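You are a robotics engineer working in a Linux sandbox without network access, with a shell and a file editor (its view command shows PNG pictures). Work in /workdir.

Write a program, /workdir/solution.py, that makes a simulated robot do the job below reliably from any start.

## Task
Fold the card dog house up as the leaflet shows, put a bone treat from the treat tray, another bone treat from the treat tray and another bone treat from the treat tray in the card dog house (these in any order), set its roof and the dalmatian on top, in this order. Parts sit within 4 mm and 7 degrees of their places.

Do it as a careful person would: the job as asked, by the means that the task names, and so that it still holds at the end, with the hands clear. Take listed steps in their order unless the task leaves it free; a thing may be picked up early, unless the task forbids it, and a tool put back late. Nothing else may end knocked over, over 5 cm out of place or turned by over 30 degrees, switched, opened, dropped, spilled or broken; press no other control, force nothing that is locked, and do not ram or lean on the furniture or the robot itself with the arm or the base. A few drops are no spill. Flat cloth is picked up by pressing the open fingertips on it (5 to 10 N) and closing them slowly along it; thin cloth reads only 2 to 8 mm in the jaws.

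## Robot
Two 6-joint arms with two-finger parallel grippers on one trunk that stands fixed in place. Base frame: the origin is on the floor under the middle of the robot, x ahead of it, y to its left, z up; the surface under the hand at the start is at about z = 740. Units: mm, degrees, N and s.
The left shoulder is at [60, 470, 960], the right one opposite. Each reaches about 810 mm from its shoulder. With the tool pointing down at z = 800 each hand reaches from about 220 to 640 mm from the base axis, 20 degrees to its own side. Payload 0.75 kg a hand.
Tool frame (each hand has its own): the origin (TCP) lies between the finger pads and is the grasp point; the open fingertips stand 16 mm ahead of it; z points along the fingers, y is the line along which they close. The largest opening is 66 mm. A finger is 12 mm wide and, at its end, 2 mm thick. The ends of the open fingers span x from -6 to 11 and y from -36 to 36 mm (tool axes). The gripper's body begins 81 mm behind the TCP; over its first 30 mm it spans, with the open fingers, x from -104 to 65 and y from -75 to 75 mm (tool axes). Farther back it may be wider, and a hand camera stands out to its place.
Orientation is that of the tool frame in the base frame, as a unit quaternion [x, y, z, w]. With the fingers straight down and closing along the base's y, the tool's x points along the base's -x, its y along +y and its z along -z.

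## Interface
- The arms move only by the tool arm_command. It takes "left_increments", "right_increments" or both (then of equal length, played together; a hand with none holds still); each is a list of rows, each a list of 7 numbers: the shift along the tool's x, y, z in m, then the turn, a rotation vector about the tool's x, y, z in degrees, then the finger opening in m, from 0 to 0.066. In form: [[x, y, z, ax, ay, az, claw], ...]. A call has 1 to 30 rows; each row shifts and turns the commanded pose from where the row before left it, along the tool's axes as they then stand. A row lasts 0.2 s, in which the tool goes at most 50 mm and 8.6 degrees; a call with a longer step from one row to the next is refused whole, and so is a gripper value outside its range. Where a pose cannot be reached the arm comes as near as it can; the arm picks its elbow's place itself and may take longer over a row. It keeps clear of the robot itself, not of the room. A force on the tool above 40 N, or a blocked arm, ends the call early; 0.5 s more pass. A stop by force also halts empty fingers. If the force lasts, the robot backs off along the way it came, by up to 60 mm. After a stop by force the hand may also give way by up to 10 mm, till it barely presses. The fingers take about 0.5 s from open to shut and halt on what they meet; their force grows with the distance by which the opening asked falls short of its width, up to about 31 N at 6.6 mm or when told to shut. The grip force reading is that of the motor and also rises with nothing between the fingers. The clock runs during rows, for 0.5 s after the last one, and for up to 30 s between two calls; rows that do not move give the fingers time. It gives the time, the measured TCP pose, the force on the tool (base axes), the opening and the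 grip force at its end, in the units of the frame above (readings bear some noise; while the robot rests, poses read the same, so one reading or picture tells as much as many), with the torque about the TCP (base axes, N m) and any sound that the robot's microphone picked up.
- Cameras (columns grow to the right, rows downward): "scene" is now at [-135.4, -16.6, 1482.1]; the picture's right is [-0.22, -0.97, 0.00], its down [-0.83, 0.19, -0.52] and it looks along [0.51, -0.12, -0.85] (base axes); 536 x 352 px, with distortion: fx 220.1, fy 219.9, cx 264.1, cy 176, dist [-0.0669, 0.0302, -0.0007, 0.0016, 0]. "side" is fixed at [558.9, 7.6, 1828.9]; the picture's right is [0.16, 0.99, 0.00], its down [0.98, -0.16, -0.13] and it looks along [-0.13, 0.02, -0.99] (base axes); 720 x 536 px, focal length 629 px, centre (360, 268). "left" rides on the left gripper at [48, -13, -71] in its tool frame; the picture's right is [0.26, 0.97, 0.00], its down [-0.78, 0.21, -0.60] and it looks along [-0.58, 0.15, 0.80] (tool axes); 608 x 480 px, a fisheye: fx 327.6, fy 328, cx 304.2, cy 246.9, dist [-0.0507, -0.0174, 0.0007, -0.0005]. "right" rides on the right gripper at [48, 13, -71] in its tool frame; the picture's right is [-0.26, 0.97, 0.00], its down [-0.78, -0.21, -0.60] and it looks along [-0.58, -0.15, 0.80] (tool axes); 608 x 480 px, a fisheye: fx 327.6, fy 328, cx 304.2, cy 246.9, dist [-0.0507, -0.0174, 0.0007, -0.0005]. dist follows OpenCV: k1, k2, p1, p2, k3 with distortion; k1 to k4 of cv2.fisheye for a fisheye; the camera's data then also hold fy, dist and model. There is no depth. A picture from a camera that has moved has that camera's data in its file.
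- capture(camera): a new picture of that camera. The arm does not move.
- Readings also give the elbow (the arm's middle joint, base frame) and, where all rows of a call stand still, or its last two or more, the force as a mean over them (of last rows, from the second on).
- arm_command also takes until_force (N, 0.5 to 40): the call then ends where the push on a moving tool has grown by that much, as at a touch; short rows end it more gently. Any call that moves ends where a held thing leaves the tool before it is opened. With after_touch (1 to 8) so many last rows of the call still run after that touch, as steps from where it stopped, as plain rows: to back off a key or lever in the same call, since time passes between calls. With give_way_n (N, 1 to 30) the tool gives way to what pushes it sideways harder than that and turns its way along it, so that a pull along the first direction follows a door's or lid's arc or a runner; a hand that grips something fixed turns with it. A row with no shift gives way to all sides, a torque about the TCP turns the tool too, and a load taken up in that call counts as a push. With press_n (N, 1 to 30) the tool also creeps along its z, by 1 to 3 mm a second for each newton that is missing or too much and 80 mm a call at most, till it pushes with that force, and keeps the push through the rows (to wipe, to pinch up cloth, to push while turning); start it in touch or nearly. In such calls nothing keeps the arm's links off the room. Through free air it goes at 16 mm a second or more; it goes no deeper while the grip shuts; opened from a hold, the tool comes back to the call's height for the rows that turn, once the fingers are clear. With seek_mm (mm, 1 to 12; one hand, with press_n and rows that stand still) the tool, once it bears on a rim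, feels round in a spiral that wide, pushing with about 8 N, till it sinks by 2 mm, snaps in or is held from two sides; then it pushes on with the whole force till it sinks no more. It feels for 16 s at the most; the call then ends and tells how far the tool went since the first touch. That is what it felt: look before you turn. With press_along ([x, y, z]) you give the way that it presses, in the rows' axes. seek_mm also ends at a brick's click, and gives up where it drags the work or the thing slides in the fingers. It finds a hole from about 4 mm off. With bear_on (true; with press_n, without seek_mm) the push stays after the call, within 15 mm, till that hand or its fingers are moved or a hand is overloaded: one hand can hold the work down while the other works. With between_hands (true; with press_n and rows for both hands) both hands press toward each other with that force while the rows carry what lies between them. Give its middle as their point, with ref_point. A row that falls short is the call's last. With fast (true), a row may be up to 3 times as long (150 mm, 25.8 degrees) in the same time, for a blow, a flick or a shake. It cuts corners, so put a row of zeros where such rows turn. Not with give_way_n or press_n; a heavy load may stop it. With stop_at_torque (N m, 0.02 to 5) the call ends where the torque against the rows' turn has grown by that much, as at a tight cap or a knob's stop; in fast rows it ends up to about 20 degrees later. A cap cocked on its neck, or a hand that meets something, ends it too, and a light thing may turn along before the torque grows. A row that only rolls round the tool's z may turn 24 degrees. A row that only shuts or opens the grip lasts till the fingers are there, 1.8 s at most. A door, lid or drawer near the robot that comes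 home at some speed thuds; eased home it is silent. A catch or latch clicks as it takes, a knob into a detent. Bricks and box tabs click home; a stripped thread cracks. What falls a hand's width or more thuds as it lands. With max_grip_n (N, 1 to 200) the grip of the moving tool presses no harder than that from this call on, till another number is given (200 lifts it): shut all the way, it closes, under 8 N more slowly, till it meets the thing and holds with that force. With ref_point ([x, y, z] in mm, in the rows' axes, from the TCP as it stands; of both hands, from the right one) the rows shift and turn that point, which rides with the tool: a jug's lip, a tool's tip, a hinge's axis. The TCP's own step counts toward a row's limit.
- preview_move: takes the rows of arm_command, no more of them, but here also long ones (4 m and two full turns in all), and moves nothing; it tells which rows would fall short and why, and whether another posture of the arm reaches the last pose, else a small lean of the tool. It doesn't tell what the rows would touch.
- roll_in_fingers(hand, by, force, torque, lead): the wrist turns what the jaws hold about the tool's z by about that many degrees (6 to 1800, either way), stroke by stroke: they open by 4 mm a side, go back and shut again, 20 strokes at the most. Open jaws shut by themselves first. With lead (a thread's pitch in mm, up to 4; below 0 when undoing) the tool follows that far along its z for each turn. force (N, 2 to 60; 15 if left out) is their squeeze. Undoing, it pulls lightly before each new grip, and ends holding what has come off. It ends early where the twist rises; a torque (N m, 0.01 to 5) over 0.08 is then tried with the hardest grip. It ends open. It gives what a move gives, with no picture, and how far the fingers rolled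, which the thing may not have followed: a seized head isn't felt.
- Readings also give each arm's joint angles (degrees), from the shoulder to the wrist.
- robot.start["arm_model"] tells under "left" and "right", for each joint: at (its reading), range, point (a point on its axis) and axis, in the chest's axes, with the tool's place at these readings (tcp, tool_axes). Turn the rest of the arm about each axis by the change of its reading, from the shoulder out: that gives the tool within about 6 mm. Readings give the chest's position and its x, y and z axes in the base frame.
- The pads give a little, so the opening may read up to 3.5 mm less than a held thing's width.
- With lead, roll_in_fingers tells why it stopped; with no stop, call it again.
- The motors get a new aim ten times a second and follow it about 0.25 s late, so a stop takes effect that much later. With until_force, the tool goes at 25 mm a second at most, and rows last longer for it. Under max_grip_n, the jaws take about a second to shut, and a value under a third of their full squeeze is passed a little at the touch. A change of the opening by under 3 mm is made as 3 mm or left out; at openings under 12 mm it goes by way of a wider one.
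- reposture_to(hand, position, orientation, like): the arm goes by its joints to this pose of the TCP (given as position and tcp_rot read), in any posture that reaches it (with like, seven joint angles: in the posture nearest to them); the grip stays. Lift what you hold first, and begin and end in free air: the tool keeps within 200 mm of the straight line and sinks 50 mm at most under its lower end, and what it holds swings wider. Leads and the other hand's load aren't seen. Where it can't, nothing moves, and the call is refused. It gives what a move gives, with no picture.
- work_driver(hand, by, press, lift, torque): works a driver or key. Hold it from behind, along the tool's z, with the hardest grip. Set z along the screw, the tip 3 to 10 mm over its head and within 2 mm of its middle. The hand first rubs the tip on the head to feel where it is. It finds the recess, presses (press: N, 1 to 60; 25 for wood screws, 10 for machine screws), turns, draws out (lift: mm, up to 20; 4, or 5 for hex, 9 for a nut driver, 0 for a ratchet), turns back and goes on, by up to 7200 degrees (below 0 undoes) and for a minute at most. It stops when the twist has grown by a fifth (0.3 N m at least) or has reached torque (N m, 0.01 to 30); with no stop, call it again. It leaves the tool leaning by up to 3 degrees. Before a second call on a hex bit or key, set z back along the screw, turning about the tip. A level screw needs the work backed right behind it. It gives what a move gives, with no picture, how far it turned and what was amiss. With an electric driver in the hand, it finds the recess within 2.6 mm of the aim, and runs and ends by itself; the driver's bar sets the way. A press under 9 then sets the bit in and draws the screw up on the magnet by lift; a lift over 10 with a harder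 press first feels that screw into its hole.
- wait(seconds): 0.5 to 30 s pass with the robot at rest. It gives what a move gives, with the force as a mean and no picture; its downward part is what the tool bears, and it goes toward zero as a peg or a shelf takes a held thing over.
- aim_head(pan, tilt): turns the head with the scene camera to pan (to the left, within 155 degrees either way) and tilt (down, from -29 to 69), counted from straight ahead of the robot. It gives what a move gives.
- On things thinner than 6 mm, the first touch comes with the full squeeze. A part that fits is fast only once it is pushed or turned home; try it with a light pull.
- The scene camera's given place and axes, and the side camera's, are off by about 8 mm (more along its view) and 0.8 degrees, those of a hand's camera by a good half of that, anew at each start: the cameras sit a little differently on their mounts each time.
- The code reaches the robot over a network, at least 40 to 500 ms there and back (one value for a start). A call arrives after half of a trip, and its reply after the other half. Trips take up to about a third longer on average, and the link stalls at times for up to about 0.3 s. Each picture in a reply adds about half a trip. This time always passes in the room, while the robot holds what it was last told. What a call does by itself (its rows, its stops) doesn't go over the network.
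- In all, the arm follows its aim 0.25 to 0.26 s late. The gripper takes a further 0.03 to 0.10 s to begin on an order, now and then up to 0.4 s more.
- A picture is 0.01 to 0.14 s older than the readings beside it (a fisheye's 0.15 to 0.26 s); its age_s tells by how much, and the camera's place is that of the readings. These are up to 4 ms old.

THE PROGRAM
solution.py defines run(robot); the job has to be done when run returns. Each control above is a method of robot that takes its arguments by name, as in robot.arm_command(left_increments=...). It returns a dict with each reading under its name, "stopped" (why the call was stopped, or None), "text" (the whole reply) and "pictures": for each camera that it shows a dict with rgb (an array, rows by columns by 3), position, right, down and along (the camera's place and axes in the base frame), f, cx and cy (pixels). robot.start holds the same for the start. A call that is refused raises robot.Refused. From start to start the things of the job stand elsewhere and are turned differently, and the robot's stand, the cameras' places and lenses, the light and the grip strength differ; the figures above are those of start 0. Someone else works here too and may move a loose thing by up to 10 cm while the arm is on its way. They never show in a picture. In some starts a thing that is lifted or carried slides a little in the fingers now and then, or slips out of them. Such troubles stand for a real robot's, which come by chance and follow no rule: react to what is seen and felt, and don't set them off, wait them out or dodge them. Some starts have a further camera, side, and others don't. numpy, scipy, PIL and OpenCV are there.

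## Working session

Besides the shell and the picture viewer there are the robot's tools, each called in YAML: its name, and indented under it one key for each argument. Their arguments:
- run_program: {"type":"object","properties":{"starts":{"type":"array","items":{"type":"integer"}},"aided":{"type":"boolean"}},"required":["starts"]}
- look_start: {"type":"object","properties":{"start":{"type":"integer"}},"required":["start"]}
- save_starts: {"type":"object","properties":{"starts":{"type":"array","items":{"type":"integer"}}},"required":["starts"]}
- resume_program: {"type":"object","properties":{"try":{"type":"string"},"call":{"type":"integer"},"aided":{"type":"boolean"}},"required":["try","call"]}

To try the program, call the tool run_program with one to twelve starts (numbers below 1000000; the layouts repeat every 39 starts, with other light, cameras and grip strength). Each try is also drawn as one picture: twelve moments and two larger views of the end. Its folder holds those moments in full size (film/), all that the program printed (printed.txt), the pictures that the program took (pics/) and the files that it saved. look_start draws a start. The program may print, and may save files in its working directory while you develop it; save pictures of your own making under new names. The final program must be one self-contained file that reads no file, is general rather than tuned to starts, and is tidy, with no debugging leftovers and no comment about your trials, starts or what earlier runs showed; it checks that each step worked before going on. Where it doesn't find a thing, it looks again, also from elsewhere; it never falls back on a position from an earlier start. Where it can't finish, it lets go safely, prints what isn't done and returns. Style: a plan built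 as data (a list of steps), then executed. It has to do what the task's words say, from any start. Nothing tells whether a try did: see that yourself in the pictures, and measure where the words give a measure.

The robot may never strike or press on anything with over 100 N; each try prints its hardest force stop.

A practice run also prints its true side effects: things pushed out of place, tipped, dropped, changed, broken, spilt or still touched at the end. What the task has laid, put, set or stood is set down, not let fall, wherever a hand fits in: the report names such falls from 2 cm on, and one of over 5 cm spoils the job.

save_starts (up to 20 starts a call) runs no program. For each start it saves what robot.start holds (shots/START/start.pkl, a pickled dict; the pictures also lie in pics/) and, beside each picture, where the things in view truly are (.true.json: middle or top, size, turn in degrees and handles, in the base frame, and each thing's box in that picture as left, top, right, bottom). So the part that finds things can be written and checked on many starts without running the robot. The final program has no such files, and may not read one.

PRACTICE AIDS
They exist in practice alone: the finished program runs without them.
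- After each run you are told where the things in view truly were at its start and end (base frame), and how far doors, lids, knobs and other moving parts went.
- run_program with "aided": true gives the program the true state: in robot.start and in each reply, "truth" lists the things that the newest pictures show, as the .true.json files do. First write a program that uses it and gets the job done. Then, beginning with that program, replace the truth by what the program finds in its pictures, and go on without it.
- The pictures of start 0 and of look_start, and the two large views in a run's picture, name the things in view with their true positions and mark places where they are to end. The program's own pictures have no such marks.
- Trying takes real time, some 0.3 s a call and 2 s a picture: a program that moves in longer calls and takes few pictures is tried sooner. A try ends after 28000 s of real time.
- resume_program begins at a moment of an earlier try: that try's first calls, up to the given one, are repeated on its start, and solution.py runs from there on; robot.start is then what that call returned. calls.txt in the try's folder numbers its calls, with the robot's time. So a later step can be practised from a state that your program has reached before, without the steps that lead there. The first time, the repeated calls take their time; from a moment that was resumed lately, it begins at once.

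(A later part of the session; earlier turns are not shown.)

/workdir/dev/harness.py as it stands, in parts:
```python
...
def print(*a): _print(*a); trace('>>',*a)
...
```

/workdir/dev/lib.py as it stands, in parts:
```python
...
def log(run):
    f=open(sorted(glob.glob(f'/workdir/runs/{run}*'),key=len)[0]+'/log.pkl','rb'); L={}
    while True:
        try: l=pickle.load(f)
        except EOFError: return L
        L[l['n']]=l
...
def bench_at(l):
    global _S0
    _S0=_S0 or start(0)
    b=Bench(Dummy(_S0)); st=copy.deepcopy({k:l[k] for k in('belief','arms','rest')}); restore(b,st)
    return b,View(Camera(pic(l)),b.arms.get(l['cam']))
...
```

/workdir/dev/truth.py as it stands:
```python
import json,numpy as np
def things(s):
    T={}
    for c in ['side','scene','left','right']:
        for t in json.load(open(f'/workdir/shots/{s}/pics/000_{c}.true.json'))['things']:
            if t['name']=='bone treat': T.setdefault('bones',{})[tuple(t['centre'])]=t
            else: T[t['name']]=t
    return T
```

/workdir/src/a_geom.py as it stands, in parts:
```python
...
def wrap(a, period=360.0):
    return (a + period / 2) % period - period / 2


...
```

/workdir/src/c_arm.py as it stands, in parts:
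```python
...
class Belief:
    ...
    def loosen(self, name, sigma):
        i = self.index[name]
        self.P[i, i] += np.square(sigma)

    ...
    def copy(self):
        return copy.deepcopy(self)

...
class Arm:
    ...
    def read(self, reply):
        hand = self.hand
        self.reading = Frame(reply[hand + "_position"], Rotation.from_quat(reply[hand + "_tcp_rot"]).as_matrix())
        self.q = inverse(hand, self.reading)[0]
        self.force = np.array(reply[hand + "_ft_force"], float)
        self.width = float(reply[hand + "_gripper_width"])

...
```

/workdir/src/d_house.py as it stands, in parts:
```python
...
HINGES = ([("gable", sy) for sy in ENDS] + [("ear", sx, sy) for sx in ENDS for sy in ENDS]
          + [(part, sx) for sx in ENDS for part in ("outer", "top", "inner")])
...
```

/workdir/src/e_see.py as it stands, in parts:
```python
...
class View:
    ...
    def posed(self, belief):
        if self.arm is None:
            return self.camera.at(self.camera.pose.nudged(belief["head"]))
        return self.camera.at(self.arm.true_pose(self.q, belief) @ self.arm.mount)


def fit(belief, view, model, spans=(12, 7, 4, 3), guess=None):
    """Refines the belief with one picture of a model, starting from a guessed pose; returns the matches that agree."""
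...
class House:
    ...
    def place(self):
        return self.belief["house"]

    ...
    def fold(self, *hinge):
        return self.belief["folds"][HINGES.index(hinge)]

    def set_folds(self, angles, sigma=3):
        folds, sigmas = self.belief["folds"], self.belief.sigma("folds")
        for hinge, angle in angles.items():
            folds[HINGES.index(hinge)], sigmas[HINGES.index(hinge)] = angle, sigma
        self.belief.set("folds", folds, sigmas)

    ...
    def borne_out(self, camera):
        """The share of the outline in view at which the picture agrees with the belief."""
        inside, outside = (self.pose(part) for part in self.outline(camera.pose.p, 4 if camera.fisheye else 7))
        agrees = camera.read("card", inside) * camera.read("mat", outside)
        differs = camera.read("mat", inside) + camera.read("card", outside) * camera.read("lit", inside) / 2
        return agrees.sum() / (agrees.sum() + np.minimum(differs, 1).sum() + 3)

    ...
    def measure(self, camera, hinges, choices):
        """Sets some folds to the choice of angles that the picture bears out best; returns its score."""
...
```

```bash
cd /workdir && cat src/k_fill.py
```

```text
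# ---------------------------------------------------------------- the finished house
# It stands with a gable toward the left hand. Goals are given in its site:
# the house's frame, turned so that its y points to the left.

TREAT_LEVEL, TREAT_AREA = TABLE + 13, 1070
TREAT_GRIP = touch([0, 0, -4], ry(-5) @ aim(-UP, [1, 0, 0]), 38)
TREAT_PLACES = [Goal(touch([x, 4, 5], rz(-90) @ rx(lean) @ TREAT_GRIP.pose.R, 0).pose) for x, lean in ((0, -5), (-32, -10), (32, 10))]
ROOF_SEAT = Frame([0, 0, GABLE_APEX - GABLE_HINGE + 1.5])
ROOF_GRIP = touch([0, 0, 7], aim(-UP, [0, -1, 0]), 30).pose
DOG_SEAT = Frame([0.4, 0, 51.5])
DOG_GRIPS = [touch([0, 0, -4], aim(-UP, [s, 0, 0]), 30).pose for s in ENDS]
HALF_TURN = Frame(R=rz(180))
ROOF_WATCH = (55, 180, 35, 300)
FINISHING_POSES = ([("left", place.pose.shifted(d * UP)) for place in TREAT_PLACES for d in (0, 110)]
                   + [("right", (ROOF_SEAT @ DOG_SEAT @ grip).shifted(50 * UP)) for grip in DOG_GRIPS])


def site(bench):
    return on_table(*bench.house.place[:2], wrap(bench.house.place[2], 180))


def set_house(bench):
    """Takes the house to where both hands reach over it, with a gable toward the left hand."""
    def choose():
        yaw = bench.house.place[2]
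        return best_place(bench, yaw - wrap(yaw, 180), FINISHING_POSES, Roof.corners * 1.2)
    bring(bench, choose, (12, 12, 10))


def watch(bench, height, azimuth, lean, distance):
    """Takes the left hand to where its camera sees what is at this height over the house's floor."""
    target, yaw = site(bench)([0, 0, height]), wrap(bench.house.place[2], 180)
    poses = [viewpoint(target, yaw + azimuth + turn, lean, distance) for turn in (0, -10, 10, -20, 20)]
    goal = Goal(bench.reachable("left", poses), 66)
    if np.linalg.norm(goal.pose.p - bench.arms["left"].target.p) > 12:
        bench.travel(left=goal)
        bench.move(left=goal)


def find_door(bench):
    """Sets the house in place and tells its door gable from the other by the dark print."""
    bench.house.set_folds(dict.fromkeys(HINGES, 90), 0.4)
    set_house(bench)
    watch(bench, 40, 90, 30, 230)
    camera = bench.look("left").posed(bench.belief)

    def brightness(xs, zs):
        return np.median(camera.read("grey", site(bench)([(x, GABLE_HINGE + 1, z) for x in xs for z in zs])))
    door_to_the_left = brightness((-12, -6, 6, 12), (6, 12, 18)) < 0.7 * brightness((-50, -42, 42, 50), (10, 25, 40))
    if door_to_the_left == (abs(wrap(bench.house.place[2])) < 90):
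        bench.house.turn_round()


# ---------------------------------------------------------------- the treats

def treats_seen(bench, camera, centre, reach, cell):
    """The poses of the treats that lie outside the house."""
    patches = blobs(camera, "brown", TREAT_LEVEL, centre, reach, cell)
    inside = bench.house.pose.inv()
    return [pose for pose, length, width in patches if 40 < length < 75 and 10 < width < 36
            and np.any(np.abs(inside(pose.p)[:2]) > (WALL_HINGE + 8, GABLE_HINGE + 8))]


def treat_grip(bench, treat):
    return bench.reachable("left", [treat @ Frame(R=rz(turn)) @ TREAT_GRIP.pose for turn in (0, 180)])


def close_in(bench, treat):
    """Takes the left hand over a treat until two looks agree; returns the treat's pose, or None if it is gone."""
    bench.travel(left=Goal(treat_grip(bench, treat), 66))
    for look in range(5):
        near = treats_seen(bench, bench.view("left").posed(bench.belief), treat.p, 140, 1)
        if not near:
            return None
        before, treat = treat, min(near, key=lambda other: np.linalg.norm(other.p - treat.p))
        if look and np.linalg.norm(treat.p - before.p) < 6:
            return treat
        bench.move(free=True, left=Goal(treat_grip(bench, treat).shifted(40 * UP), TREAT_GRIP.opening))
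    return None


def fetch_treat(bench):
    def ease(treat):
        return bench.arms["left"].margin(treat_grip(bench, treat))
    treats = [treat for treat in treats_seen(bench, bench.survey(), (420, 300), 360, 3) if ease(treat) > -8]
    for treat in sorted(treats, key=lambda treat: treat.p[1] / 100 - min(ease(treat), 20)):
        treat = close_in(bench, treat)
        if treat:
            return bench.grasp("left", Load("treat", treat_grip(bench, treat), 10, 7))
    raise Stopped("no treat is to be seen")


def look_inside(bench):
    """The number of treats in the house, and the emptiest of their places."""
    bench.travel(left=Goal(site(bench) @ viewpoint(vec(0, 0, 10), -90, -12, 235), 66))
    camera = bench.look("left", 0.5).posed(bench.belief)
    x, y = np.meshgrid(np.arange(-58, 59.0), np.arange(-50, 51.0))
    warmth = camera.read("warmth", site(bench)(np.stack([x, y, np.full(x.shape, 14)], -1)))
    covered = warmth > np.percentile(warmth, 25) + 14
    taken = [covered[np.abs(x - place.pose(TIP)[0]) < 13].sum() // 200 for place in TREAT_PLACES]
    return covered.sum() / TREAT_AREA, TREAT_PLACES[np.argmin(taken)]


def put_treat(bench, number):
    """Sets treats down on the house's floor until it holds this many."""
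    for _ in range(4):
        if "left" not in bench.loads:
            count, bench.free_place = look_inside(bench)
            if count > number - 0.5:
                return
            fetch_treat(bench)
        place = bench.free_place
        bench.approach("left", lambda: site(bench), place.shifted(105 * UP))
        bench.move(speed=15, free=True, left=place.shifted(12 * UP).within(site(bench)))
        bench.settle("left", place.shifted(12 * UP).within(site(bench)).pose, 2)
        bench.move(speed=4, left=place.within(site(bench)))
        bench.let_go("left", 27)
    raise Stopped("the treats don't stay in the house")


# ---------------------------------------------------------------- the roof

def roof_patches(camera, centre, reach):
    return [pose for pose, length, width in blobs(camera, "roof", TABLE + 60, centre, reach, 3) if length > 120 and width > 85]


def find_roof(bench):
    roof = bench.roof
    for patch, turn in itertools.product(roof_patches(bench.overview(), (400, -100), 500), (0, 60, -60)):
        azimuth = atan2(*(shoulder("right") - patch.p)[1::-1]) + turn
        bench.travel(right=Goal(bench.reachable("right", [viewpoint(patch.p, azimuth, lean, 270) for lean in (-5, 10, 25)]), 66))
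        view = bench.view("right")
        for centre, *_ in blobs(view.posed(bench.belief), "roof", TABLE + 55, patch.p, 200, 3)[:1]:
            on_house = np.linalg.norm((centre.p - bench.house.pose.p)[:2]) < 70
            roof.put(Frame([*centre.p[:2], TABLE + (106 if on_house else 74)]), [30, 30, 8, 6, 6, 30])
            roof.put(roof.guess(view.posed(bench.belief), 40, 90), [15, 15, 8, 6, 6, 10])
            if bench.spot(view, roof):
                return
    raise Stopped("the roof is not to be seen")


def fetch_roof(bench):
    roof, arm = bench.roof, bench.arms["right"]
    find_roof(bench)
    if arm.margin(roof.pose @ ROOF_GRIP) < min(arm.margin(roof.pose @ HALF_TURN @ ROOF_GRIP), 12):
        roof.put(roof.pose @ HALF_TURN, bench.belief.sigma("roof") + 2)
    bench.travel(right=Goal(roof.pose @ ROOF_GRIP @ Frame([0, 0, -45]), 30))
    for height in (45, 25):
        bench.move(free=True, right=roof.pose @ ROOF_GRIP @ Frame([0, 0, -height]))
        if not bench.spot(bench.view("right"), roof, 40, 20):
            raise Stopped("the roof is not where it was")
    bench.grasp("right", Load("roof", roof.pose @ ROOF_GRIP, 75, 0.8), roof, ROOF_GRIP)


def sits(pose, seat, tolerance):
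    off = seat.inv() @ pose
    return np.linalg.norm(off.p / tolerance) < 1 and np.linalg.norm(rotvec(off.R)) < 3.5


def lower_roof(bench):
    """Lowers the roof onto the gables' peaks, and shifts it along its ridge until it lies midway."""
    roof, along = bench.roof, 0

    def seated(height):
        return roof.hand_for(site(bench) @ ROOF_SEAT @ Frame([0, along, height]))
    bench.travel(right=Goal(seated(60)))
    for height in (60, 22):
        bench.move(free=True, right=seated(height))
        if not bench.spot(bench.view("right"), roof, 16, 20):
            raise Stopped("the roof hangs awry")
        bench.spot(bench.look("left", 0.3), roof)
    for attempt in range(4):
        if attempt:
            bench.move(speed=8, free=True, right=seated(18))
        bench.settle("right", seated(12), 0.8)
        bench.move(speed=4, rest=2, right=seated(-0.6))
        bench.spot(bench.look("left", 0.3), roof)
        off = site(bench).inv()(roof.pose.p)[1]
        if abs(off) < 1.3:
            return
        along = np.clip(along - off / 2, -3, 3)


def put_roof(bench):
    """Sets the roof on while the left hand's camera watches from the side."""
    roof = bench.roof
    for _ in range(4):
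        if "right" not in bench.loads:
            fetch_roof(bench)
        watch(bench, *ROOF_WATCH)
        bench.look("left")
        lower_roof(bench)
        roof.released()
        bench.let_go("right", 30)
        if bench.spot(bench.view("right"), roof, 24, 15):
            bench.spot(bench.look("left", 0.5), roof)
            if sits(roof.pose, site(bench) @ ROOF_SEAT, (12, 2.8, 9)):
                return
    raise Stopped("the roof doesn't sit on the house")


def mind_house(bench):
    """Finds the house again, unless the roof lies over it."""
    if "right" in bench.loads or not roof_patches(bench.overview(), bench.house.place, 120):
        set_house(bench)


def follow_roof(bench):
    """Finds the roof again with the head's camera, and the house under it."""
    roof, scene = bench.roof, bench.overview()
    backward = site(bench).inv() @ bench.house.pose
    roof.put(roof.guess(scene, 140, 45), np.ones(6))
    roof.put(roof.guess(scene, 24, 10), [8, 8, 3, 2, 2, 5])
    bench.house.put(roof.pose @ backward, [8, 8, 5])


# ---------------------------------------------------------------- the dalmatian

DOG_CLEAR = 24.0        # height over its seat at which its foot is clear of the fin
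DOG_POISE = 2.5         # shift toward its head that brings its weight over the fin
DOG_WATCH = (120, 95, 45, 240)
DOG_AIMS = [(0, 0), (0, 0), (0, 1.3), (0, -1.3), (1.3, 0), (-1.3, 0), (0, 2.6), (0, -2.6)]


def find_dog(bench):
    dog = bench.dog
    boards = [pose.p for pose, length, width in blobs(bench.overview(), "wood", TABLE + 15, (400, -380), 330, 4)
              if width > 70 and np.linalg.norm((pose.p - bench.house.pose.p)[:2]) > 90]
    for board, azimuth in itertools.product(boards, (180, 215, 145, 0, -90)):
        centre = vec(*board[:2], TABLE + 64)
        pose = bench.reachable("right", [viewpoint(centre, azimuth, lean, 270) for lean in (15, 5, 25)])
        if bench.arms["right"].margin(pose) < 0:
            continue
        bench.travel(right=Goal(pose, 66))
        dog.put(dog.on_board(bench.view("right").posed(bench.belief), centre), [6, 6, 2, 1, 1, 6])
        faces = [viewpoint(dog.pose.p, atan2(*(s * dog.pose.R[:, 1])[1::-1]), lean, 190) for lean in (22, 10) for s in ENDS]
        goal = Goal(bench.reachable("right", faces), 66)
        bench.travel(right=goal)
        bench.move(right=goal)
        if bench.spot(bench.view("right"), dog, 14, 18):
            return
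    raise Stopped("the dalmatian is not to be seen")


def dog_seat(bench):
    """Across the ridge in the fin's slit, its head to the right for one who faces the door."""
    backward = np.dot(bench.roof.pose.R[:, 0], bench.house.pose.R[:, 0]) < 0
    return bench.roof.pose @ Frame(R=rz(180 * backward)) @ DOG_SEAT


def fetch_dog(bench):
    dog, arm = bench.dog, bench.arms["right"]
    grip = max(DOG_GRIPS, key=lambda grip: min(arm.margin(pose @ grip) for pose in (dog.pose, dog_seat(bench))))
    bench.travel(right=Goal(dog.pose @ grip, 30))
    bench.grasp("right", Load("dalmatian", dog.pose @ grip, 50, 0.5), dog, grip)
    bench.clear_height = TRAVEL


def see_top(bench, hand):
    """Measures the roof, and with the left hand's camera the dalmatian too."""
    view = bench.view(hand)
    bench.belief.loosen("roof", [1.5, 1.5, 0.5, 0.7, 0.7, 1])
    if not bench.spot(view, bench.roof, 24, 15):
        raise Stopped("the house is not where it was")
    return hand == "left" and bench.spot(view, bench.dog, 16, 24)


def lower_dog(bench, aside):
    """Lowers the dalmatian's notch into the fin's slit, a little at a time; says whether it went home."""
    arm, dog = bench.arms["right"], bench.dog

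    def seated(height, ahead=0):
        return dog.hand_for(dog_seat(bench) @ Frame([aside[0] + ahead, aside[1], height]))
    for height in (DOG_CLEAR + 16, DOG_CLEAR + 5):
        bench.move(speed=10, free=True, right=seated(height))
        see_top(bench, "right")
        if not see_top(bench, "left"):
            raise Stopped("the dalmatian hangs awry")
    bench.settle("right", seated(DOG_CLEAR), 0.5)
    for height, ahead in ((13, 0), (5, 0), (4, DOG_POISE), (-2, DOG_POISE)):
        bench.move(speed=2.5, rest=2, right=seated(height, ahead))
        if arm.pose.p[2] - arm.target.p[2] > 5:
            break
    return see_top(bench, "left") and (dog_seat(bench).inv() @ dog.pose).p[2] < 3


def dog_on_roof(bench):
    watch(bench, *DOG_WATCH)
    bench.dog.put(dog_seat(bench), np.full(6, 4))
    return see_top(bench, "left")


def put_dog(bench):
    """Stands the dalmatian in the fin's slit while both hands' cameras watch."""
    dog = bench.dog
    for tries_left in range(4, -1, -1):
        if "right" not in bench.loads:
            if bench.clear_height == TRAVEL or not dog_on_roof(bench):
                find_dog(bench)
            elif sits(dog.pose, dog_seat(bench), 3):
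                return
            if not tries_left:
                break
            fetch_dog(bench)
        bench.travel(right=Goal(dog.hand_for(dog_seat(bench) @ Frame([0, 0, DOG_CLEAR + 16]))))
        watch(bench, *DOG_WATCH)
        if not any(lower_dog(bench, aside) for aside in DOG_AIMS):
            raise Stopped("the dalmatian doesn't go into the slit")
        dog.released()
        bench.clear_height = TABLE + 235
        bench.let_go("right", 30)
    raise Stopped("the dalmatian doesn't stay upright")
```

```bash
cd /workdir && ls runs | tail -20; for s in 52 62 63; do echo == $s; head -60 runs/043_start$s/trace.txt | cut -c1-220; done
```

```text
040_start49
040_start50
040_start51
040_start52
040_start53
040_start54
040_start55
040_start56
040_start57
040_start58
040_start59
040_start60
041_start60
042_start52
043_start52
043_start59
043_start60
043_start61
043_start62
043_start63
== 52
MARK s0 0
 #6 survey [285.9 -67.9 -29.7] q0.96 room 152 edge 210 err [-4.1  8.1  0.3] 
STEP 0 find the flat house True calls 6 clock None real 6
MARK s1 6
 #7 survey [285.8 -69.6 -29.7] q0.96 room 154 edge 210 err [-4.2  6.4  0.3] 
  way (70, 84, (6, 4)) [285.8 -69.6 -29.7] [368. -24.  10.]
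 #18 survey [369.5 -28.8   1. ] q0.98 room 161 edge 214 err [-4.5  1.2  0. ] 
  way (80, 84, (6, 4)) [369.5 -28.8   1. ] [368. -16.  10.]
 #29 survey [369.7 -10.7   8. ] q0.98 room 175 edge 214 err [-3.3  1.3  0. ] 
  #38 bear r corr [ 0.   0.1 -3.8] F [2. 4. 3.] push -12.0
  #44 bear l corr [ 0.2 -0.2 -5.9] F [-8. 10. 21.] push -3.0
  #47 measure ('gable', 1) -16.7 [30.] err [ 3.2 24.1  0.7] g+ 30/3
  #54 bear l corr [ 0.1 -0.1 -3.4] F [-8. 11. 18.] push -3.0
  #63 measure ('gable', 1) -4.9 [64.5] err [-5.7 37.3 -4.5] g+ 64/6
  #63 measure ('gable', 1) 13.8 [7.5] err [-5.5  9.3  0.4] g+ 8/6
  #72 bear l corr [ 0.1 -0.1 -5.6] F [-4. 15. 17.] push -3.0
  #75 measure ('gable', 1) 9.3 [8.] err [-9.2  6.4  0.7] g+ 8/3
   #79 stopped stopped in row 4 (left hand): the force on the tool passed its limit at 48 N (the readings are from after the stop); the commanded pose is now the measured one
>> Trying to raise the first gable: stopped in row 4 (left hand): the force on the tool passed its limit at 48 N (the readings are from after the stop); the commanded pose is now the measured one
 #85 survey [335.5 -63.   11.2] q0.97 room 154 edge 214 err [-5.5  3.   0.2] 
  way (40, 84, (6, 4)) [335.5 -63.   11.2] [368. -16.  10.]
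 #95 survey [370.2 -17.7  10.2] q0.98 room 172 edge 214 err [-4.8  2.3  0.2] g+ 4/4
  #97 measure ('gable', 1) 16.3 [6.] err [-4.8  2.3  0.2] g+ 6/4
  #97 measure ('gable', 1) 16.3 [9.] err [-4.3  2.4  0.5] g+ 9/4
 #99 survey [369.4 -17.5  10.2] q0.98 room 173 edge 214 err [-5.6  2.5  0.2] g+ 6/4
  #107 bear r corr [ 0.   0.1 -4.5] F [3. 4. 5.] push -12.0
  #116 bear l corr [ 0.1 -0.1 -6.5] F [-9. 11. 22.] push -3.0
  #125 measure ('gable', 1) -12.5 [124.5] err [-10.1  85.9  30.6] g+ 124/52
  #125 measure ('gable', 1) -12.5 [124.5] err [-10.1  85.9  30.6] g+ 124/52
  #125 measure ('gable', 1) -8.4 [115.5] err [17.1 43.2 15.4] g+ 116/52
STEP 1 raise the first gable True calls 127 clock 236.6 real 291
MARK s2 127
>> Trying to raise the second gable: the card house is not to be seen
>> Trying to raise the second gable: the card house is not to be seen
>> Trying to raise the second gable: the card house is not to be seen
>> Trying to raise the second gable: the card house is not to be seen
>> Trying to raise the second gable: the card house is not to be seen
STEP 2 raise the second gable False calls 158 clock 291.8 real 61
>> Not done: raise the second gable; fold the ears of one side in; fold the ears of the other side in; raise one wall and lock it over its ears; raise the other wall and lock it over its ears; set the house between the h
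MARK end 160
== 62
MARK s0 0
 #6 survey [444.6  63.   68.1] q0.98 room 158 edge 218 err [-1.4  8.   0.1] 
STEP 0 find the flat house True calls 6 clock None real 9
MARK s1 6
 #7 survey [443.3  63.8  68.1] q0.97 room 157 edge 218 err [-2.7  8.8  0.1] 
  way (110, 84, (6, 32)) [443.3  63.8  68.1] [400.  32.  10.]
 #18 survey [409.5  15.   16.7] q0.97 room 195 edge 218 err [-3.5  3.  -0.3] 
  way (80, 98, (6, 4)) [409.5  15.   16.7] [392.  16.  10.]
 #29 survey [392.7  17.4   9.1] q0.98 room 206 edge 218 err [-3.3  5.4  0.1] 
  #37 bear r corr [ 0.   0.  -1.5] F [3. 1. 8.] push -12.0
  #46 bear l corr [ 0.1 -0.1 -2.5] F [-6.  6. 12.] push -3.0
  #55 measure ('gable', 1) -2.5 [120.] err [-6.7 27.1  9.2] g+ 120/76
  #55 measure ('gable', 1) -2.4 [109.5] err [-2.  16.8  5.8] g+ 110/76
  #55 measure ('gable', 1) -3.1 [108.] err [-3.4 14.7 -2.4] g+ 108/76
STEP 1 raise the first gable True calls 57 clock 118.7 real 120
MARK s2 57
 #59 survey [396.   -6.1   0.1] q0.70 room 74 edge 218 err [-4.   5.9  0.1] g+ 108/76 e-+ -13/1
  way ('right', 1, -1, 0) [396.   -6.1   0.1] [360. -80. 190.]
  #61 look r q0.66 err [-2.9  6.3  0.5] g+ 108/76 e-+ -13/1
>> Trying to raise the second gable: the card house is not to be seen
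>> Trying to raise the second gable: the card house is not to be seen
>> Trying to raise the second gable: the card house is not to be seen
>> Trying to raise the second gable: the card house is not to be seen
>> Trying to raise the second gable: the card house is not to be seen
STEP 2 raise the second gable False calls 99 clock 210.7 real 86
>> Not done: raise the second gable; fold the ears of one side in; fold the ears of the other side in; raise one wall and lock it over its ears; raise the other wall and lock it over its ears; set the house between the h
MARK end 101
== 63
MARK s0 0
 #6 survey [344.3 120.  -76.6] q0.98 room 210 edge 198 err [-23.7  -2.    0.4] 
STEP 0 find the flat house True calls 6 clock None real 9
MARK s1 6
 #7 survey [343.8 120.2 -76.7] q0.98 room 210 edge 198 err [-24.2  -1.8   0.3] 
  way (30, 98, (6, 20)) [343.8 120.2 -76.7] [368. 104.  10.]
 #18 survey [352.3 101.5  -5.3] q0.98 room 225 edge 202 err [-18.7  -1.5  -0.3] 
  way (30, 98, (6, 20)) [352.3 101.5  -5.3] [368.  88.  10.]
 #29 survey [367.4  87.   11.7] q0.98 room 215 edge 210 err [-10.6   0.   -0.3] 
  #39 bear r corr [-0.  -0.   0.1] F [ 1.  1. 17.] push -12.0
  #45 bear l corr [ 0.  -0.  -1.4] F [-5.  4.  5.] push -3.0
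  #48 measure ('gable', 1) 7.5 [4.] err [-10.    0.4  -0.4] g+ 4/6
  #57 bear l corr [ 0.  -0.  -1.3] F [-1.  2.  8.] push -3.0
  #66 measure ('gable', 1) 7.3 [93.] err [-10.5   1.5  -0.4] g+ 93/92 e-+ 0/-13 e++ -0/-13 t- -0/2
  #66 measure ('gable', 1) 6.5 [91.5] err [-10.2   0.5  -0. ] e-+ 0/-13 e++ -0/-13 t- -0/2
STEP 1 raise the first gable True calls 68 clock 141.8 real 151
MARK s2 68
 #70 survey [366.6  85.3  12.3] q0.98 room 215 edge 210 err [-9.4  1.3  0.3] e-+ -5/-13
  way ('left', 1, 1, 0) [366.6  85.3  12.3] [366.6  85.3 190. ]
 #81 survey [ 374.1   85.3 -170.3] q0.97 room 211 edge 210 err [-8.9  0.3 -0.3] 
  #89 bear r corr [-0.   0.  -0.5] F [4. 5. 5.] push -12.0
  #97 bear l corr [ 0.  -0.  -0.9] F [-2.  3.  8.] push -3.0
  #106 measure ('gable', -1) -5.3 [96.] err [-12.4  15.2   5.6] g- 96/76
  #106 measure ('gable', -1) -5.3 [94.5] err [-9.4 13.8  5.5] g- 94/76 e-+ -6/-13
  #106 measure ('gable', -1) -4.1 [91.5] err [14.3 15.  -4.9] g- 92/76 e-+ -6/-13
STEP 2 raise the second gable True calls 108 clock 241.5 real 109
MARK s3 108
 #110 survey [ 377.3   70.  -175.7] q0.80 room 89 edge 210 err [-7.7 -0.   0.3] g- 92/76 e-- -13/0 e+- -3/-1
  way ('left', 1, 1, 0) [ 377.3   70.  -175.7] [ 432.   64. -270.]
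 #120 survey [432.6  69.9  89.9] q0.97 room 156 edge 210 err [-7.4 -0.1 -0.1] 
  way ('left', 1, -1, 0) [432.6  69.9  89.9] [384.  72.  90.]
 #129 survey [388.7  77.1  90.7] q0.98 room 195 edge 210 err [-7.3  0.1 -0.3] 
  #153 measure ('ear', 1, -1) 1.6 [84.] err [-2.7 -3.1  1. ] g- 76/76 e+- 84/90
  #153 measure ('ear', 1, -1) 1.1 [92.] err [-6.7  0.4  0.1] g- 76/76
  #176 measure ('ear', 1, 1) 2.3 [80.] err [-6.2 -2.4 -0.1] g- 76/76 e++ 80/83
  #176 measure ('ear', 1, 1) 2.1 [84.] err [-6.7  0.2  0.2] g- 76/76 e++ 84/83
STEP 3 fold the ears of one side in True calls 176 clock None real 162
MARK s4 176
 #178 survey [385.3  82.4  90.3] q0.98 room 199 edge 214 err [-6.7 -0.6  0.3] g- 76/76 e++ 84/83
  way ('left', 1, -1, 0) [385.3  82.4  90.3] [385.3  82.4 -90. ]
 #188 survey [385.8  82.  -90.6] q0.98 room 199 edge 214 err [-7.2  0.  -0.6] g- 75/76
  #209 measure ('ear', -1, 1) 0.8 [92.] err [-6.3  1.8  0.6] g- 75/76 e++ 90/83
  #209 measure ('ear', -1, 1) 0.9 [94.] err [-6.8  1.5  0.4] g- 75/76 e-+ 94/90 e++ 90/83
>> Trying to fold the ears of the other side in: the house is not where it was
 #225 survey [461.6 101.8 -83. ] q0.97 room 134 edge 214 err [-6.4 -0.2 -1. ] g- 76/61 e-+ 93/90
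  way ('left', -1, -1, 0) [461.6 101.8 -83. ] [384.  72. -90.]
  #227 look l q0.72 err [-8.6 -1.3 -0.5] g- 76/61 e-+ 93/90 e++ 90/83
 #234 survey [379.1  81.7 -88.4] q0.98 room 205 edge 214 err [-6.9  0.7 -0.4] g- 76/61 e-+ 93/90
  #256 measure ('ear', -1, -1) -16.4 [136.] err [-21.5  63.8  27.7] g- 61/61 e-- 136/-1 e++ 90/83 TILT 3
  #256 measure ('ear', -1, -1) -17.1 [138.] err [-23.3  64.2  27.2] g- 61/61 e-- 138/-1 e++ 90/83 TILT 3
  #256 measure ('ear', -1, -1) -3.8 [100.] err [ 2.3 23.2 20.8] g- 61/61 e-- 100/-1 e++ 90/83 TILT 3
STEP 4 fold the ears of the other side in True calls 256 clock None real 167
MARK s5 256
 #258 survey [ 392.1   19.9 -115.1] q0.84 room 155 edge 214 err [-6.9  0.9  0.9] g- 61/61 e-- 100/-1 TILT 3
  way ('left', -1, -1, 0) [ 392.1   19.9 -115.1] [384.  72. -90.]
  #260 look l q0.71 err [-8.6 -0.6  1. ] g- 57/61 e-- 100/-1 e++ 89/83 TILT 3
 #267 survey [398.2  73.8 -94.1] q0.99 room 186 edge 214 err [-7.8  0.8 -0.1] g- 57/61 e-- 100/-0
  way ('left', 1, 1, 0) [398.2  73.8 -94.1] [384.  72. -90.]
 #276 survey [388.9  74.6 -90.1] q0.98 room 194 edge 214 err [-7.1  0.6 -0.1] g- 58/61 e-- 100/-0
  #295 bear l corr [ 0.  -0.  -0.3] F [-5.  5. 10.] push -3.0
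```

```bash
cd /workdir && sed -n '/^#3[3-9] /p;/^#4[0-9] /p;/^#5[0-5] /p' runs/043_start62/forces.txt | cut -c1-230; echo; for s in 59 60 61; do echo == $s; grep -n "bear\|measure ('gable" runs/043_start$s/trace.txt | cut -c1-140 | head -24; done
```

```text
#34 approach/settle l F[ 2. -1.  0.] |2| p[ 256.  400. 1007.] q[ 22. -28. 127.  -2.  81.  22.] w0.0 r F[0. 1. 1.] |2| p[282. -14. 771.] q[ 72.  40.  91. -31.  42. 106.] w9.9
#35 approach/settle l F[ 3. -2.  1.] |3| p[ 256.  400. 1007.] q[ 22. -28. 127.  -2.  81.  22.] w0.0 r F[0. 1. 2.] |2| p[283. -16. 768.] q[ 72.  40.  91. -31.  42. 105.] w9.9
#36 _bear/bear l F[ 2. -1.  0.] |3| p[ 256.  400. 1006.] q[ 22. -28. 127.  -2.  81.  22.] w0.0 r F[-2. -7. 10.] |12| p[282. -16. 762.] q[ 72.  41.  91. -31.  41. 106.] w10.6
#37 _bear/bear l F[ 2. -1.  0.] |2| p[ 256.  400. 1006.] q[ 21. -28. 127.  -2.  81.  22.] w0.0 r F[3. 1. 8.] |8| p[283. -18. 762.] q[ 71.  41.  91. -28.  41. 106.] w9.0
#38 approach/travel l F[-4.  3.  0.] |5| p[378. 150. 898.] q[44. 22. 92.  3. 64. 19.] w49.9 r F[2. 1. 6.] |7| p[283. -18. 762.] q[ 71.  41.  91. -28.  41. 106.] w9.3
#40 lift_gable/approach l F[ 0. -1.  2.] |2| p[381. 147. 778.] q[44. 34. 96.  4. 46. 16.] w49.9 r F[3. 1. 6.] |6| p[283. -18. 762.] q[ 71.  41.  91. -28.  41. 106.] w9.3
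#42 approach/settle l F[-0.  1.  2.] |2| p[375. 144. 762.] q[44. 36. 97.  5. 45. 15.] w49.9 r F[2. 1. 5.] |6| p[283. -18. 762.] q[ 71.  41.  91. -28.  41. 106.] w9.3
#43 approach/settle l F[-1.  1.  2.] |2| p[377. 144. 763.] q[44. 36. 96.  4. 45. 16.] w49.9 r F[2. 1. 6.] |6| p[283. -18. 762.] q[ 71.  41.  91. -28.  41. 106.] w9.3
#44 approach/settle l F[ 5. -4. -3.] |7| p[375. 145. 764.] q[44. 36. 97.  5. 45. 16.] w49.9 r F[2. 2. 6.] |6| p[283. -18. 762.] q[ 71.  41.  91. -28.  41. 106.] w9.3
#45 approach/settle l F[-3.  3.  1.] |4| p[374. 144. 763.] q[45. 36. 97.  5. 45. 16.] w49.9 r F[2. 1. 5.] |5| p[283. -18. 762.] q[ 71.  41.  91. -28.  41. 106.] w9.3
#46 _bear/bear l F[-6.  6. 12.] |15| p[374. 145. 758.] q[45. 37. 97.  5. 45. 17.] w50.6 r F[1. 2. 5.] |6| p[283. -18. 762.] q[ 71.  41.  91. -28.  41. 106.] w9.3
#47 lift_gable/stroke l F[3. 8. 1.] |8| p[377. 126. 821.] q[40. 30. 98. 25. 48.  4.] w51.8 r F[-1. -4.  7.] |8| p[282. -19. 762.] q[ 71.  40.  92. -28.  41. 106.] w10.2
#48 lift_gable/stroke l F[6. 1. 2.] |6| p[392. 103. 845.] q[38. 28. 99. 38. 43.  4.] w50.9 r F[ 0. -3.  8.] |8| p[281. -20. 762.] q[ 71.  40.  92. -28.  41. 106.] w10.2
#50 carry_out/raise_gable l F[-1.  1. 16.] |16| p[402. -18. 820.] q[49. 40. 85. 40. 26. 24.] w29.4 r F[-0. -3.  8.] |8| p[284. -22. 762.] q[ 71.  40.  92. -28.  41. 106.] w10.2
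#51 raise_gable/wait l F[-1. -2. 14.] |14| p[402. -19. 819.] q[50. 41. 84. 40. 26. 25.] w29.4 r F[ 0. -3.  7.] |7| p[284. -22. 762.] q[ 71.  40.  92. -28.  41. 106.] w10.2
#52 carry_out/raise_gable l F[ 3. -3. -3.] |5| p[385.  92. 882.] q[ 39.  23. 101.  42.  41.  10.] w49.6 r F[-0. -2.  6.] |7| p[281. -20. 762.] q[ 71.  40.  91. -28.  41. 106.] w9.9
#53 travel/rise l F[ 0. -0. -4.] |4| p[387.  92. 908.] q[ 39.  20. 100.  39.  44.  14.] w49.6 r F[ 0. -2.  5.] |6| p[281. -20. 762.] q[ 71.  40.  91. -28.  41. 106.] w9.9
#54 inspect/travel l F[-5.  5. -2.] |7| p[414. 104. 942.] q[45. 28. 74.  3. 72. 53.] w65.6 r F[-0. -1.  7.] |7| p[281. -20. 762.] q[ 71.  40.  91. -28.  41. 106.] w9.9

== 59
10:  #37 bear r corr [ 0.   0.  -1.4] F [3. 0. 9.] push -12.0
11:  #46 bear l corr [ 0.  -0.  -1.4] F [-5.  5. 11.] push -3.0
12:  #49 measure ('gable', 1) 12.8 [0.] err [-2.1  1.5  0.5] g+ 0/8
13:  #56 bear l corr [ 0.  -0.  -1.6] F [-4.  4.  7.] push -3.0
14:  #65 measure ('gable', 1) 4.0 [94.5] err [-4.7  3.5  1.7] g+ 94/90 e-+ 0/-10 e++ -0/-10
15:  #65 measure ('gable', 1) 6.5 [90.] err [-5.3 -2.3  0.3] e-+ 0/-10 e++ -0/-10
21:  #88 bear r corr [-0.   0.  -1.4] F [5. 6. 6.] push -12.0
22:  #97 bear l corr [ 0.  -0.  -0.6] F [-6.  5. 10.] push -3.0
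23:  #100 measure ('gable', -1) -9.6 [28.] err [ 7.1 18.4  1.2] g- 28/3
24:  #110 bear l corr [ 0.  -0.  -0.4] F [-5.  4.  8.] push -3.0
25:  #113 measure ('gable', -1) -22.3 [30.] err [ 0.4 21.5 -0.7] g- 30/8 e++ -9/-8
26:  #120 bear l corr [ 0.  -0.  -0.8] F [-4.  3.  8.] push -3.0
27:  #123 measure ('gable', -1) -12.0 [30.] err [ 1.6 17.5 -1.2] g- 30/12 e++ -9/-7
28:  #130 bear l corr [ 0.  -0.  -1.3] F [-4.  7. 13.] push -3.0
29:  #133 measure ('gable', -1) -9.9 [26.] err [ 6.  16.6  0.1] g- 26/13 g+ 87/89 e++ -10/-7
30:  #143 bear l corr [ 0.  -0.  -1.1] F [-1.  4.  6.] push -3.0
38:  #167 measure ('gable', -1) 15.8 [19.5] err [-5.7 -1.7  0.8] g- 20/10 e-+ 5/-10
39:  #167 measure ('gable', -1) 16.2 [13.5] err [-3.7 -1.4  0.6] g- 14/10 e-+ 5/-10
41:  #177 bear r corr [ 0.   0.  -0.5] F [4. 8. 8.] push -12.0
42:  #186 bear l corr [ 0.  -0.  -1.6] F [-7.  6. 13.] push -3.0
43:  #195 measure ('gable', -1) -5.1 [96.] err [-8.4 11.3  3.1] g- 96/80 e-+ 5/-10
44:  #195 measure ('gable', -1) 1.6 [81.] err [-4.3  0.7  0.5] g- 81/80 e-+ 5/-10
45:  #205 measure ('gable', -1) -0.4 [100.5] err [-8.2  9.2  4.4] g- 100/95 e-- 1/-28 e-+ 5/-10 e+- -0/-28
46:  #205 measure ('gable', -1) -1.6 [94.5] err [-5.   2.5  6.6] g- 94/95 g+ 87/89 e-- 1/-28 e-+ 5/-10 e+- -0/-28
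== 60
8:  #26 bear r corr [ 0.1  0.1 -5. ] F [5. 5. 6.] push -12.0
9:  #33 bear l corr [ 0.1 -0.1 -5.5] F [-8. 10. 17.] push -3.0
10:  #36 measure ('gable', 1) 13.0 [0.] err [0.7 2.7 1.3] g+ 0/7
11:  #46 bear l corr [ 0.1 -0.1 -4.4] F [-8.  8. 15.] push -3.0
12:  #55 measure ('gable', 1) 1.1 [100.5] err [ 4.1 18.1  3.4] g+ 100/88
13:  #55 measure ('gable', 1) 6.4 [88.5] err [-1.3  1.2  0.6] 
19:  #79 bear r corr [ 0.1  0.1 -4.2] F [3. 4. 6.] push -12.0
20:  #87 bear l corr [ 0.  -0.  -2.3] F [-4.  5.  7.] push -3.0
21:  #90 measure ('gable', -1) 5.0 [22.] err [-0.8  6.5  2.1] g- 22/4 g+ 87/88 e++ -2/-1 o+ -0/-8 TILT 2
22:  #100 bear l corr [ 0.1 -0.1 -4.3] F [-4.  4. 13.] push -3.0
23:  #109 measure ('gable', -1) -2.7 [76.5] err [23.4 41.7 -0. ] g- 76/6 g+ 86/86 e++ -2/-1 o+ -0/-8 TILT 6
24:  #109 measure ('gable', -1) -2.7 [76.5] err [15.2 41.2  0.3] g- 76/6 g+ 86/86 e++ -2/-1 o+ -0/-8 TILT 6
25:  #109 measure ('gable', -1) -0.2 [39.] err [17.5  2.9 -7.1] g- 39/6 g+ 85/86 e++ -2/-1 o+ -0/-8 TILT 6
37:  #140 measure ('gable', -1) 16.2 [6.] err [-0.6 -2.2  0.4] g- 6/6 e-- -10/1 e-+ -3/-1 e+- -2/1 o+ -0/-3
38:  #140 measure ('gable', -1) 15.8 [12.] err [ 1.2 -3.6  0.8] g- 12/6 e-- -8/1 e-+ -3/-1 e+- -2/1 o+ -0/-3
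42:  #162 bear r corr [ 0.1  0.1 -4.7] F [4. 4. 7.] push -12.0
43:  #169 bear l corr [ 0.  -0.  -1.8] F [-3.  5. 11.] push -3.0
44:  #178 measure ('gable', -1) -3.7 [97.5] err [-0.9 19.8  7.7] g- 98/87 g+ 87/87 e-+ -3/-1 e++ -2/-1 o+ -0/-7
45:  #178 measure ('gable', -1) -2.1 [102.] err [ 2.  25.3  5. ] g- 102/87 g+ 87/87 e-+ -2/-1 e++ -2/-1 o+ -0/-7
46:  #178 measure ('gable', -1) 7.9 [88.5] err [3.4 4.2 1.7] g- 88/87 g+ 85/87 e-+ -2/-1 e++ -2/-1 o+ -0/-7
69:  #315 bear l corr [ 0.  -0.  -2.9] F [-5.  5. 14.] push -3.0
79:  #377 bear l corr [ 0.  -0.  -4.3] F [-7.  8. 12.] push -3.0
== 61
10:  #38 bear r corr [-0. -0.  0.] F [ 0. -3. 20.] push -12.0
11:  #46 bear l corr [ 0.  -0.  -1.5] F [-5.  4. 12.] push -3.0
12:  #49 measure ('gable', 1) 7.0 [2.] err [1.5 1.4 0.7] g+ 2/5
13:  #58 bear l corr [ 0.  -0.  -1.2] F [-6.  6. 10.] push -3.0
14:  #67 measure ('gable', 1) 5.2 [93.] err [1.8 1.4 1.2] g+ 93/91 e-+ 0/-13 e++ -0/-13 t- -0/2
15:  #67 measure ('gable', 1) 6.7 [91.5] err [-0.7 -1.6  0.5] e-+ 0/-13 e++ -0/-13 t- -0/2
21:  #90 bear r corr [ 0. -0.  0.] F [-1. -6. 18.] push -12.0
22:  #97 bear l corr [ 0.  -0.  -0.7] F [-7.  5. 12.] push -3.0
23:  #106 measure ('gable', -1) 3.3 [94.5] err [-0.1  2.2  2. ] g- 94/91 e-- 0/-13 e+- -0/-13
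24:  #106 measure ('gable', -1) 6.5 [91.5] err [-0.7 -1.9  0.5] e-- 0/-13 e+- -0/-13
47:  #239 bear l corr [-0.   0.   0.3] F [-5.  3. 11.] push -3.0
55:  #295 bear l corr [-0.   0.   3.3] F [-4.  4.  7.] push -3.0
```

```bash
cd /workdir && for r in runs/039_* runs/040_*; do echo -n "$r: "; awk '/^MARK s1/,/^MARK s3/' $r/trace.txt | grep "measure ('gable" | sed -E "s/.*#([0-9]+) measure \('gable', (-?1)\) ([-0-9.]+) \[([0-9.]+)\].*/\1:\2:\4(\3)/" | awk -F: '{a[$1]=$0; if(!($1 in o)){o[$1]=++n; k[n]=$1}} END{for(i=1;i<=n;i++) printf "%s ", a[k[i]]; print ""}'; done; diff <(sed -n '/^def hold_flat/,/^def inspect_gable/p' runs/040_start49/solution.py) <(sed -n '/^def hold_flat/,/^def inspect_gable/p' src/j_fold.py)
```

```text
runs/039_start41: 45:1:54.(-4.0) 51:1:12.(16.2) 62:1:60.(6.8) 68:1:91.5(7.3) 99:-1:60.(10.3) 105:-1:90.(5.3) 
runs/039_start42: 35:1:8.(13.4) 45:1:60.(15.4) 51:1:91.5(6.6) 84:-1:58.(15.2) 90:-1:93.(8.5) 
runs/039_start43: 58:1:8.(-0.5) 70:1:58.(10.6) 76:1:91.5(10.1) 110:-1:60.(16.5) 116:-1:91.5(10.8) 
runs/039_start44: 59:1:14.(-2.9) 72:1:58.(4.5) 78:1:91.5(6.3) 112:-1:16.(-3.2) 125:-1:58.(15.0) 131:-1:91.5(6.7) 
runs/039_start45: 46:1:20.(13.1) 56:1:60.(15.1) 62:1:91.5(2.1) 96:-1:60.(14.8) 102:-1:91.5(0.8) 
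runs/039_start46: 50:1:10.(7.7) 63:1:58.(14.0) 69:1:93.(10.4) 103:-1:60.(13.3) 109:-1:93.(9.7) 
runs/039_start47: 47:1:10.(-0.7) 58:1:60.(11.1) 64:1:91.5(6.3) 105:-1:60.(13.0) 111:-1:91.5(2.6) 
runs/039_start48: 47:1:8.(13.6) 58:1:58.(16.7) 64:1:91.5(9.7) 98:-1:58.(15.0) 104:-1:93.(10.4) 
runs/040_start49: 47:1:12.(2.2) 64:1:91.5(4.0) 110:-1:91.5(4.6) 
runs/040_start50: 48:1:10.(12.8) 66:1:91.5(6.2) 107:-1:24.(15.8) 118:-1:91.5(5.1) 
runs/040_start51: 46:1:20.(12.4) 64:1:93.(5.9) 96:-1:26.(11.0) 115:-1:91.5(3.6) 
runs/040_start52: 46:1:10.(10.5) 63:1:94.5(0.9) 101:-1:94.5(1.5) 
runs/040_start53: 32:1:91.5(9.1) 70:-1:91.5(8.5) 
runs/040_start54: 48:1:6.(13.1) 65:1:93.(6.3) 104:-1:91.5(6.0) 
runs/040_start55: 51:1:90.(3.9) 97:-1:24.(10.6) 115:-1:91.5(5.9) 
runs/040_start56: 44:1:8.(13.6) 61:1:91.5(5.3) 101:-1:91.5(3.7) 
runs/040_start57: 58:1:8.(5.7) 77:1:90.(2.6) 114:-1:90.(4.5) 
runs/040_start58: 45:1:8.(12.7) 64:1:91.5(4.4) 112:-1:91.5(4.3) 
runs/040_start59: 47:1:6.(14.2) 66:1:91.5(6.9) 105:-1:91.5(6.7) 
runs/040_start60: 37:1:12.(13.1) 56:1:93.(7.3) 109:-1:6.(16.1) 127:-1:6.(15.6) 156:-1:4.5(16.2) 195:-1:4.5(16.1) 
4,5c4,5
<     bench.approach("right", frame, hold.shifted(16 * UP), hold.shifted(5 * UP), 1.5)
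<     bench.move(rest=1, right=Goal(hold.pose, None, -12 * UP).within(frame()))
---
>     bench.approach("right", frame, hold.shifted(18 * UP), hold.shifted(7 * UP), 1.5)
>     bench.bear("right", Goal(hold.pose, None, -12 * UP).within(frame()))
17,18c17,18
<         bench.approach("left", frame, gable_stroke(0, out=7, up=16), gable_stroke(0, out=4, up=6))
<         bench.move(speed=2, rest=1, left=gable_stroke(0, out=3, up=-0.5, down=3).within(frame()))
---
>         bench.approach("left", frame, gable_stroke(0, out=7, up=18), gable_stroke(0, out=4, up=7))
>         bench.bear("left", gable_stroke(0, out=3).within(frame()))
```

```bash
cd /workdir && cat > dev/t30.py <<'EOF'
exec(open('/workdir/dev/lib.py').read())
NAMES={('gable',-1):'front gable',('gable',1):'back gable',('ear',-1,-1):'left front ear',('ear',-1,1):'left back ear',('ear',1,-1):'right front ear',('ear',1,1):'right back ear'}
for run in sys.argv[1:]:
    L=log(run); ns=sorted(L); out=[]
    for i,n in enumerate(ns[:-1]):
        l=L[n]
        if 'inspect' not in l['tag']: continue
        b,v=bench_at(l); nxt=L[ns[i+1]]
        # belief after the inspection ~ house and folds of the next picture, arm as then
        T={t['name']:t for t in l['truth']}; t=T.get('card dog house')
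        house=b.house
        kind='gable' if 'inspect_gable' in l['tag'] else 'ear'
        b2,_=bench_at(nxt); d=np.abs(b2.belief['folds']-b.belief['folds'])
        cand=[k for k,h in enumerate(HINGES) if h[0]==kind]; hinge=HINGES[cand[np.argmax(d[cand])]]
        hinges=[hinge]; choices=np.arange(0,125,1.5) if kind=='gable' else np.arange(-20,140,2)
        p0=house.place.copy()
        house.measure(v.posed(b.belief),hinges,choices); house.set_folds({hinge:house.fold(*hinge)},10); b.belief.loosen('house',[5,5,3]); fit(b.belief,v,house)
        s=house.measure(v.posed(b.belief),hinges,choices); q=house.borne_out(v.posed(b.belief))
        f=-1 if abs(wrap(t['yaw']-house.place[2]))>90 else 1
        u=T.get('card dog house '+NAMES[(hinge[0],*[f*x for x in hinge[1:]])])
        out.append('%d %s %.0f/%.0f s%.1f q%.2f d%.0f'%(n,kind[0],house.fold(*hinge),u['now'] if u else -99,s,q,np.linalg.norm((house.place-p0)[:2])))
    print(run,' | '.join(out))
EOF
python3 dev/t30.py 043_start52 043_start59 043_start60 043_start61 043_start62 043_start63 040_start49 040_start50 040_start52 040_start55 040_start57
```

```text
043_start52 63 g 8/6 s13.8 q0.96 d28 | 97 g 9/4 s16.3 q0.97 d0 | 125 g 124/52 s-12.5 q0.01 d0
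043_start59 65 g 90/90 s6.5 q0.93 d6 | 167 g 88/89 s3.7 q0.90 d1 | 195 g 81/80 s1.6 q0.91 d11 | 205 g 94/95 s-1.6 q0.44 d7 | 242 e 92/91 s0.8 q0.90 d1 | 262 e 82/81 s1.1 q0.97 d1 | 295 e 92/90 s1.2 q0.96 d1 | 317 e 82/82 s1.4 q0.97 d1
043_start60 55 g 88/88 s6.4 q0.98 d18 | 109 g 76/6 s-2.7 q0.25 d8 | 140 g 12/6 s15.8 q0.97 d2 | 178 g 102/87 s-2.1 q0.12 d6 | 216 e 92/90 s0.8 q0.97 d10 | 238 e 88/85 s0.5 q0.97 d4 | 273 e 94/92 s0.9 q0.97 d6 | 295 e 84/82 s1.4 q0.97 d3
043_start61 67 g 92/91 s6.7 q0.92 d4 | 106 g 92/91 s6.5 q0.91 d4 | 141 e 90/89 s1.0 q0.96 d3 | 163 e 84/86 s1.1 q0.97 d1 | 199 e 92/89 s1.0 q0.96 d4 | 222 e 82/82 s2.1 q0.97 d1
043_start62 55 g 110/76 s-2.4 q0.46 d11
043_start63 66 g 92/92 s6.5 q0.92 d1 | 106 g 94/76 s-5.3 q0.44 d3 | 153 e 92/90 s1.1 q0.96 d5 | 176 e 84/83 s2.1 q0.97 d3 | 209 e 94/90 s0.9 q0.97 d1 | 256 e 138/-1 s-17.1 q0.04 d2 | 348 e 82/82 s2.7 q0.68 d1 | 403 e 82/82 s3.0 q0.67 d3 | 435 e 82/82 s2.9 q0.91 d3 | 472 e 82/82 s2.6 q0.54 d2
040_start49 64 g 92/91 s4.0 q0.92 d3 | 110 g 92/91 s4.6 q0.90 d2 | 148 e 92/93 s1.6 q0.96 d2 | 168 e 86/83 s0.7 q0.97 d1 | 211 e 92/92 s1.9 q0.96 d4 | 231 e 86/83 s0.7 q0.97 d1
040_start50 66 g 92/90 s6.2 q0.91 d3 | 107 g 24/24 s15.8 q0.96 d4 | 118 g 92/90 s5.1 q0.92 d3 | 154 e 92/91 s0.9 q0.88 d5 | 174 e 84/85 s1.2 q0.97 d2 | 210 e 94/92 s1.0 q0.95 d4 | 234 e 84/85 s1.1 q0.96 d3
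040_start52 63 g 94/93 s0.9 q0.91 d6 | 101 g 94/92 s1.5 q0.92 d8 | 136 e 96/93 s0.2 q0.96 d6 | 158 e 98/84 s0.8 q0.96 d4 | 190 e 96/94 s-0.3 q0.95 d7 | 214 e 96/86 s1.1 q0.96 d1
040_start55 51 g 90/90 s3.9 q0.92 d4 | 115 g 92/91 s5.9 q0.91 d4 | 151 e 90/90 s0.6 q0.89 d5 | 173 e 96/83 s0.6 q0.97 d1 | 208 e 90/89 s0.9 q0.96 d3 | 230 e 84/84 s0.5 q0.97 d4
040_start57 77 g 90/91 s2.6 q0.91 d4 | 114 g 90/90 s4.5 q0.91 d3 | 148 e 90/89 s0.9 q0.90 d6 | 170 e 82/82 s1.6 q0.96 d3 | 205 e 92/90 s1.1 q0.96 d1 | 228 e 82/82 s1.9 q0.96 d5
```

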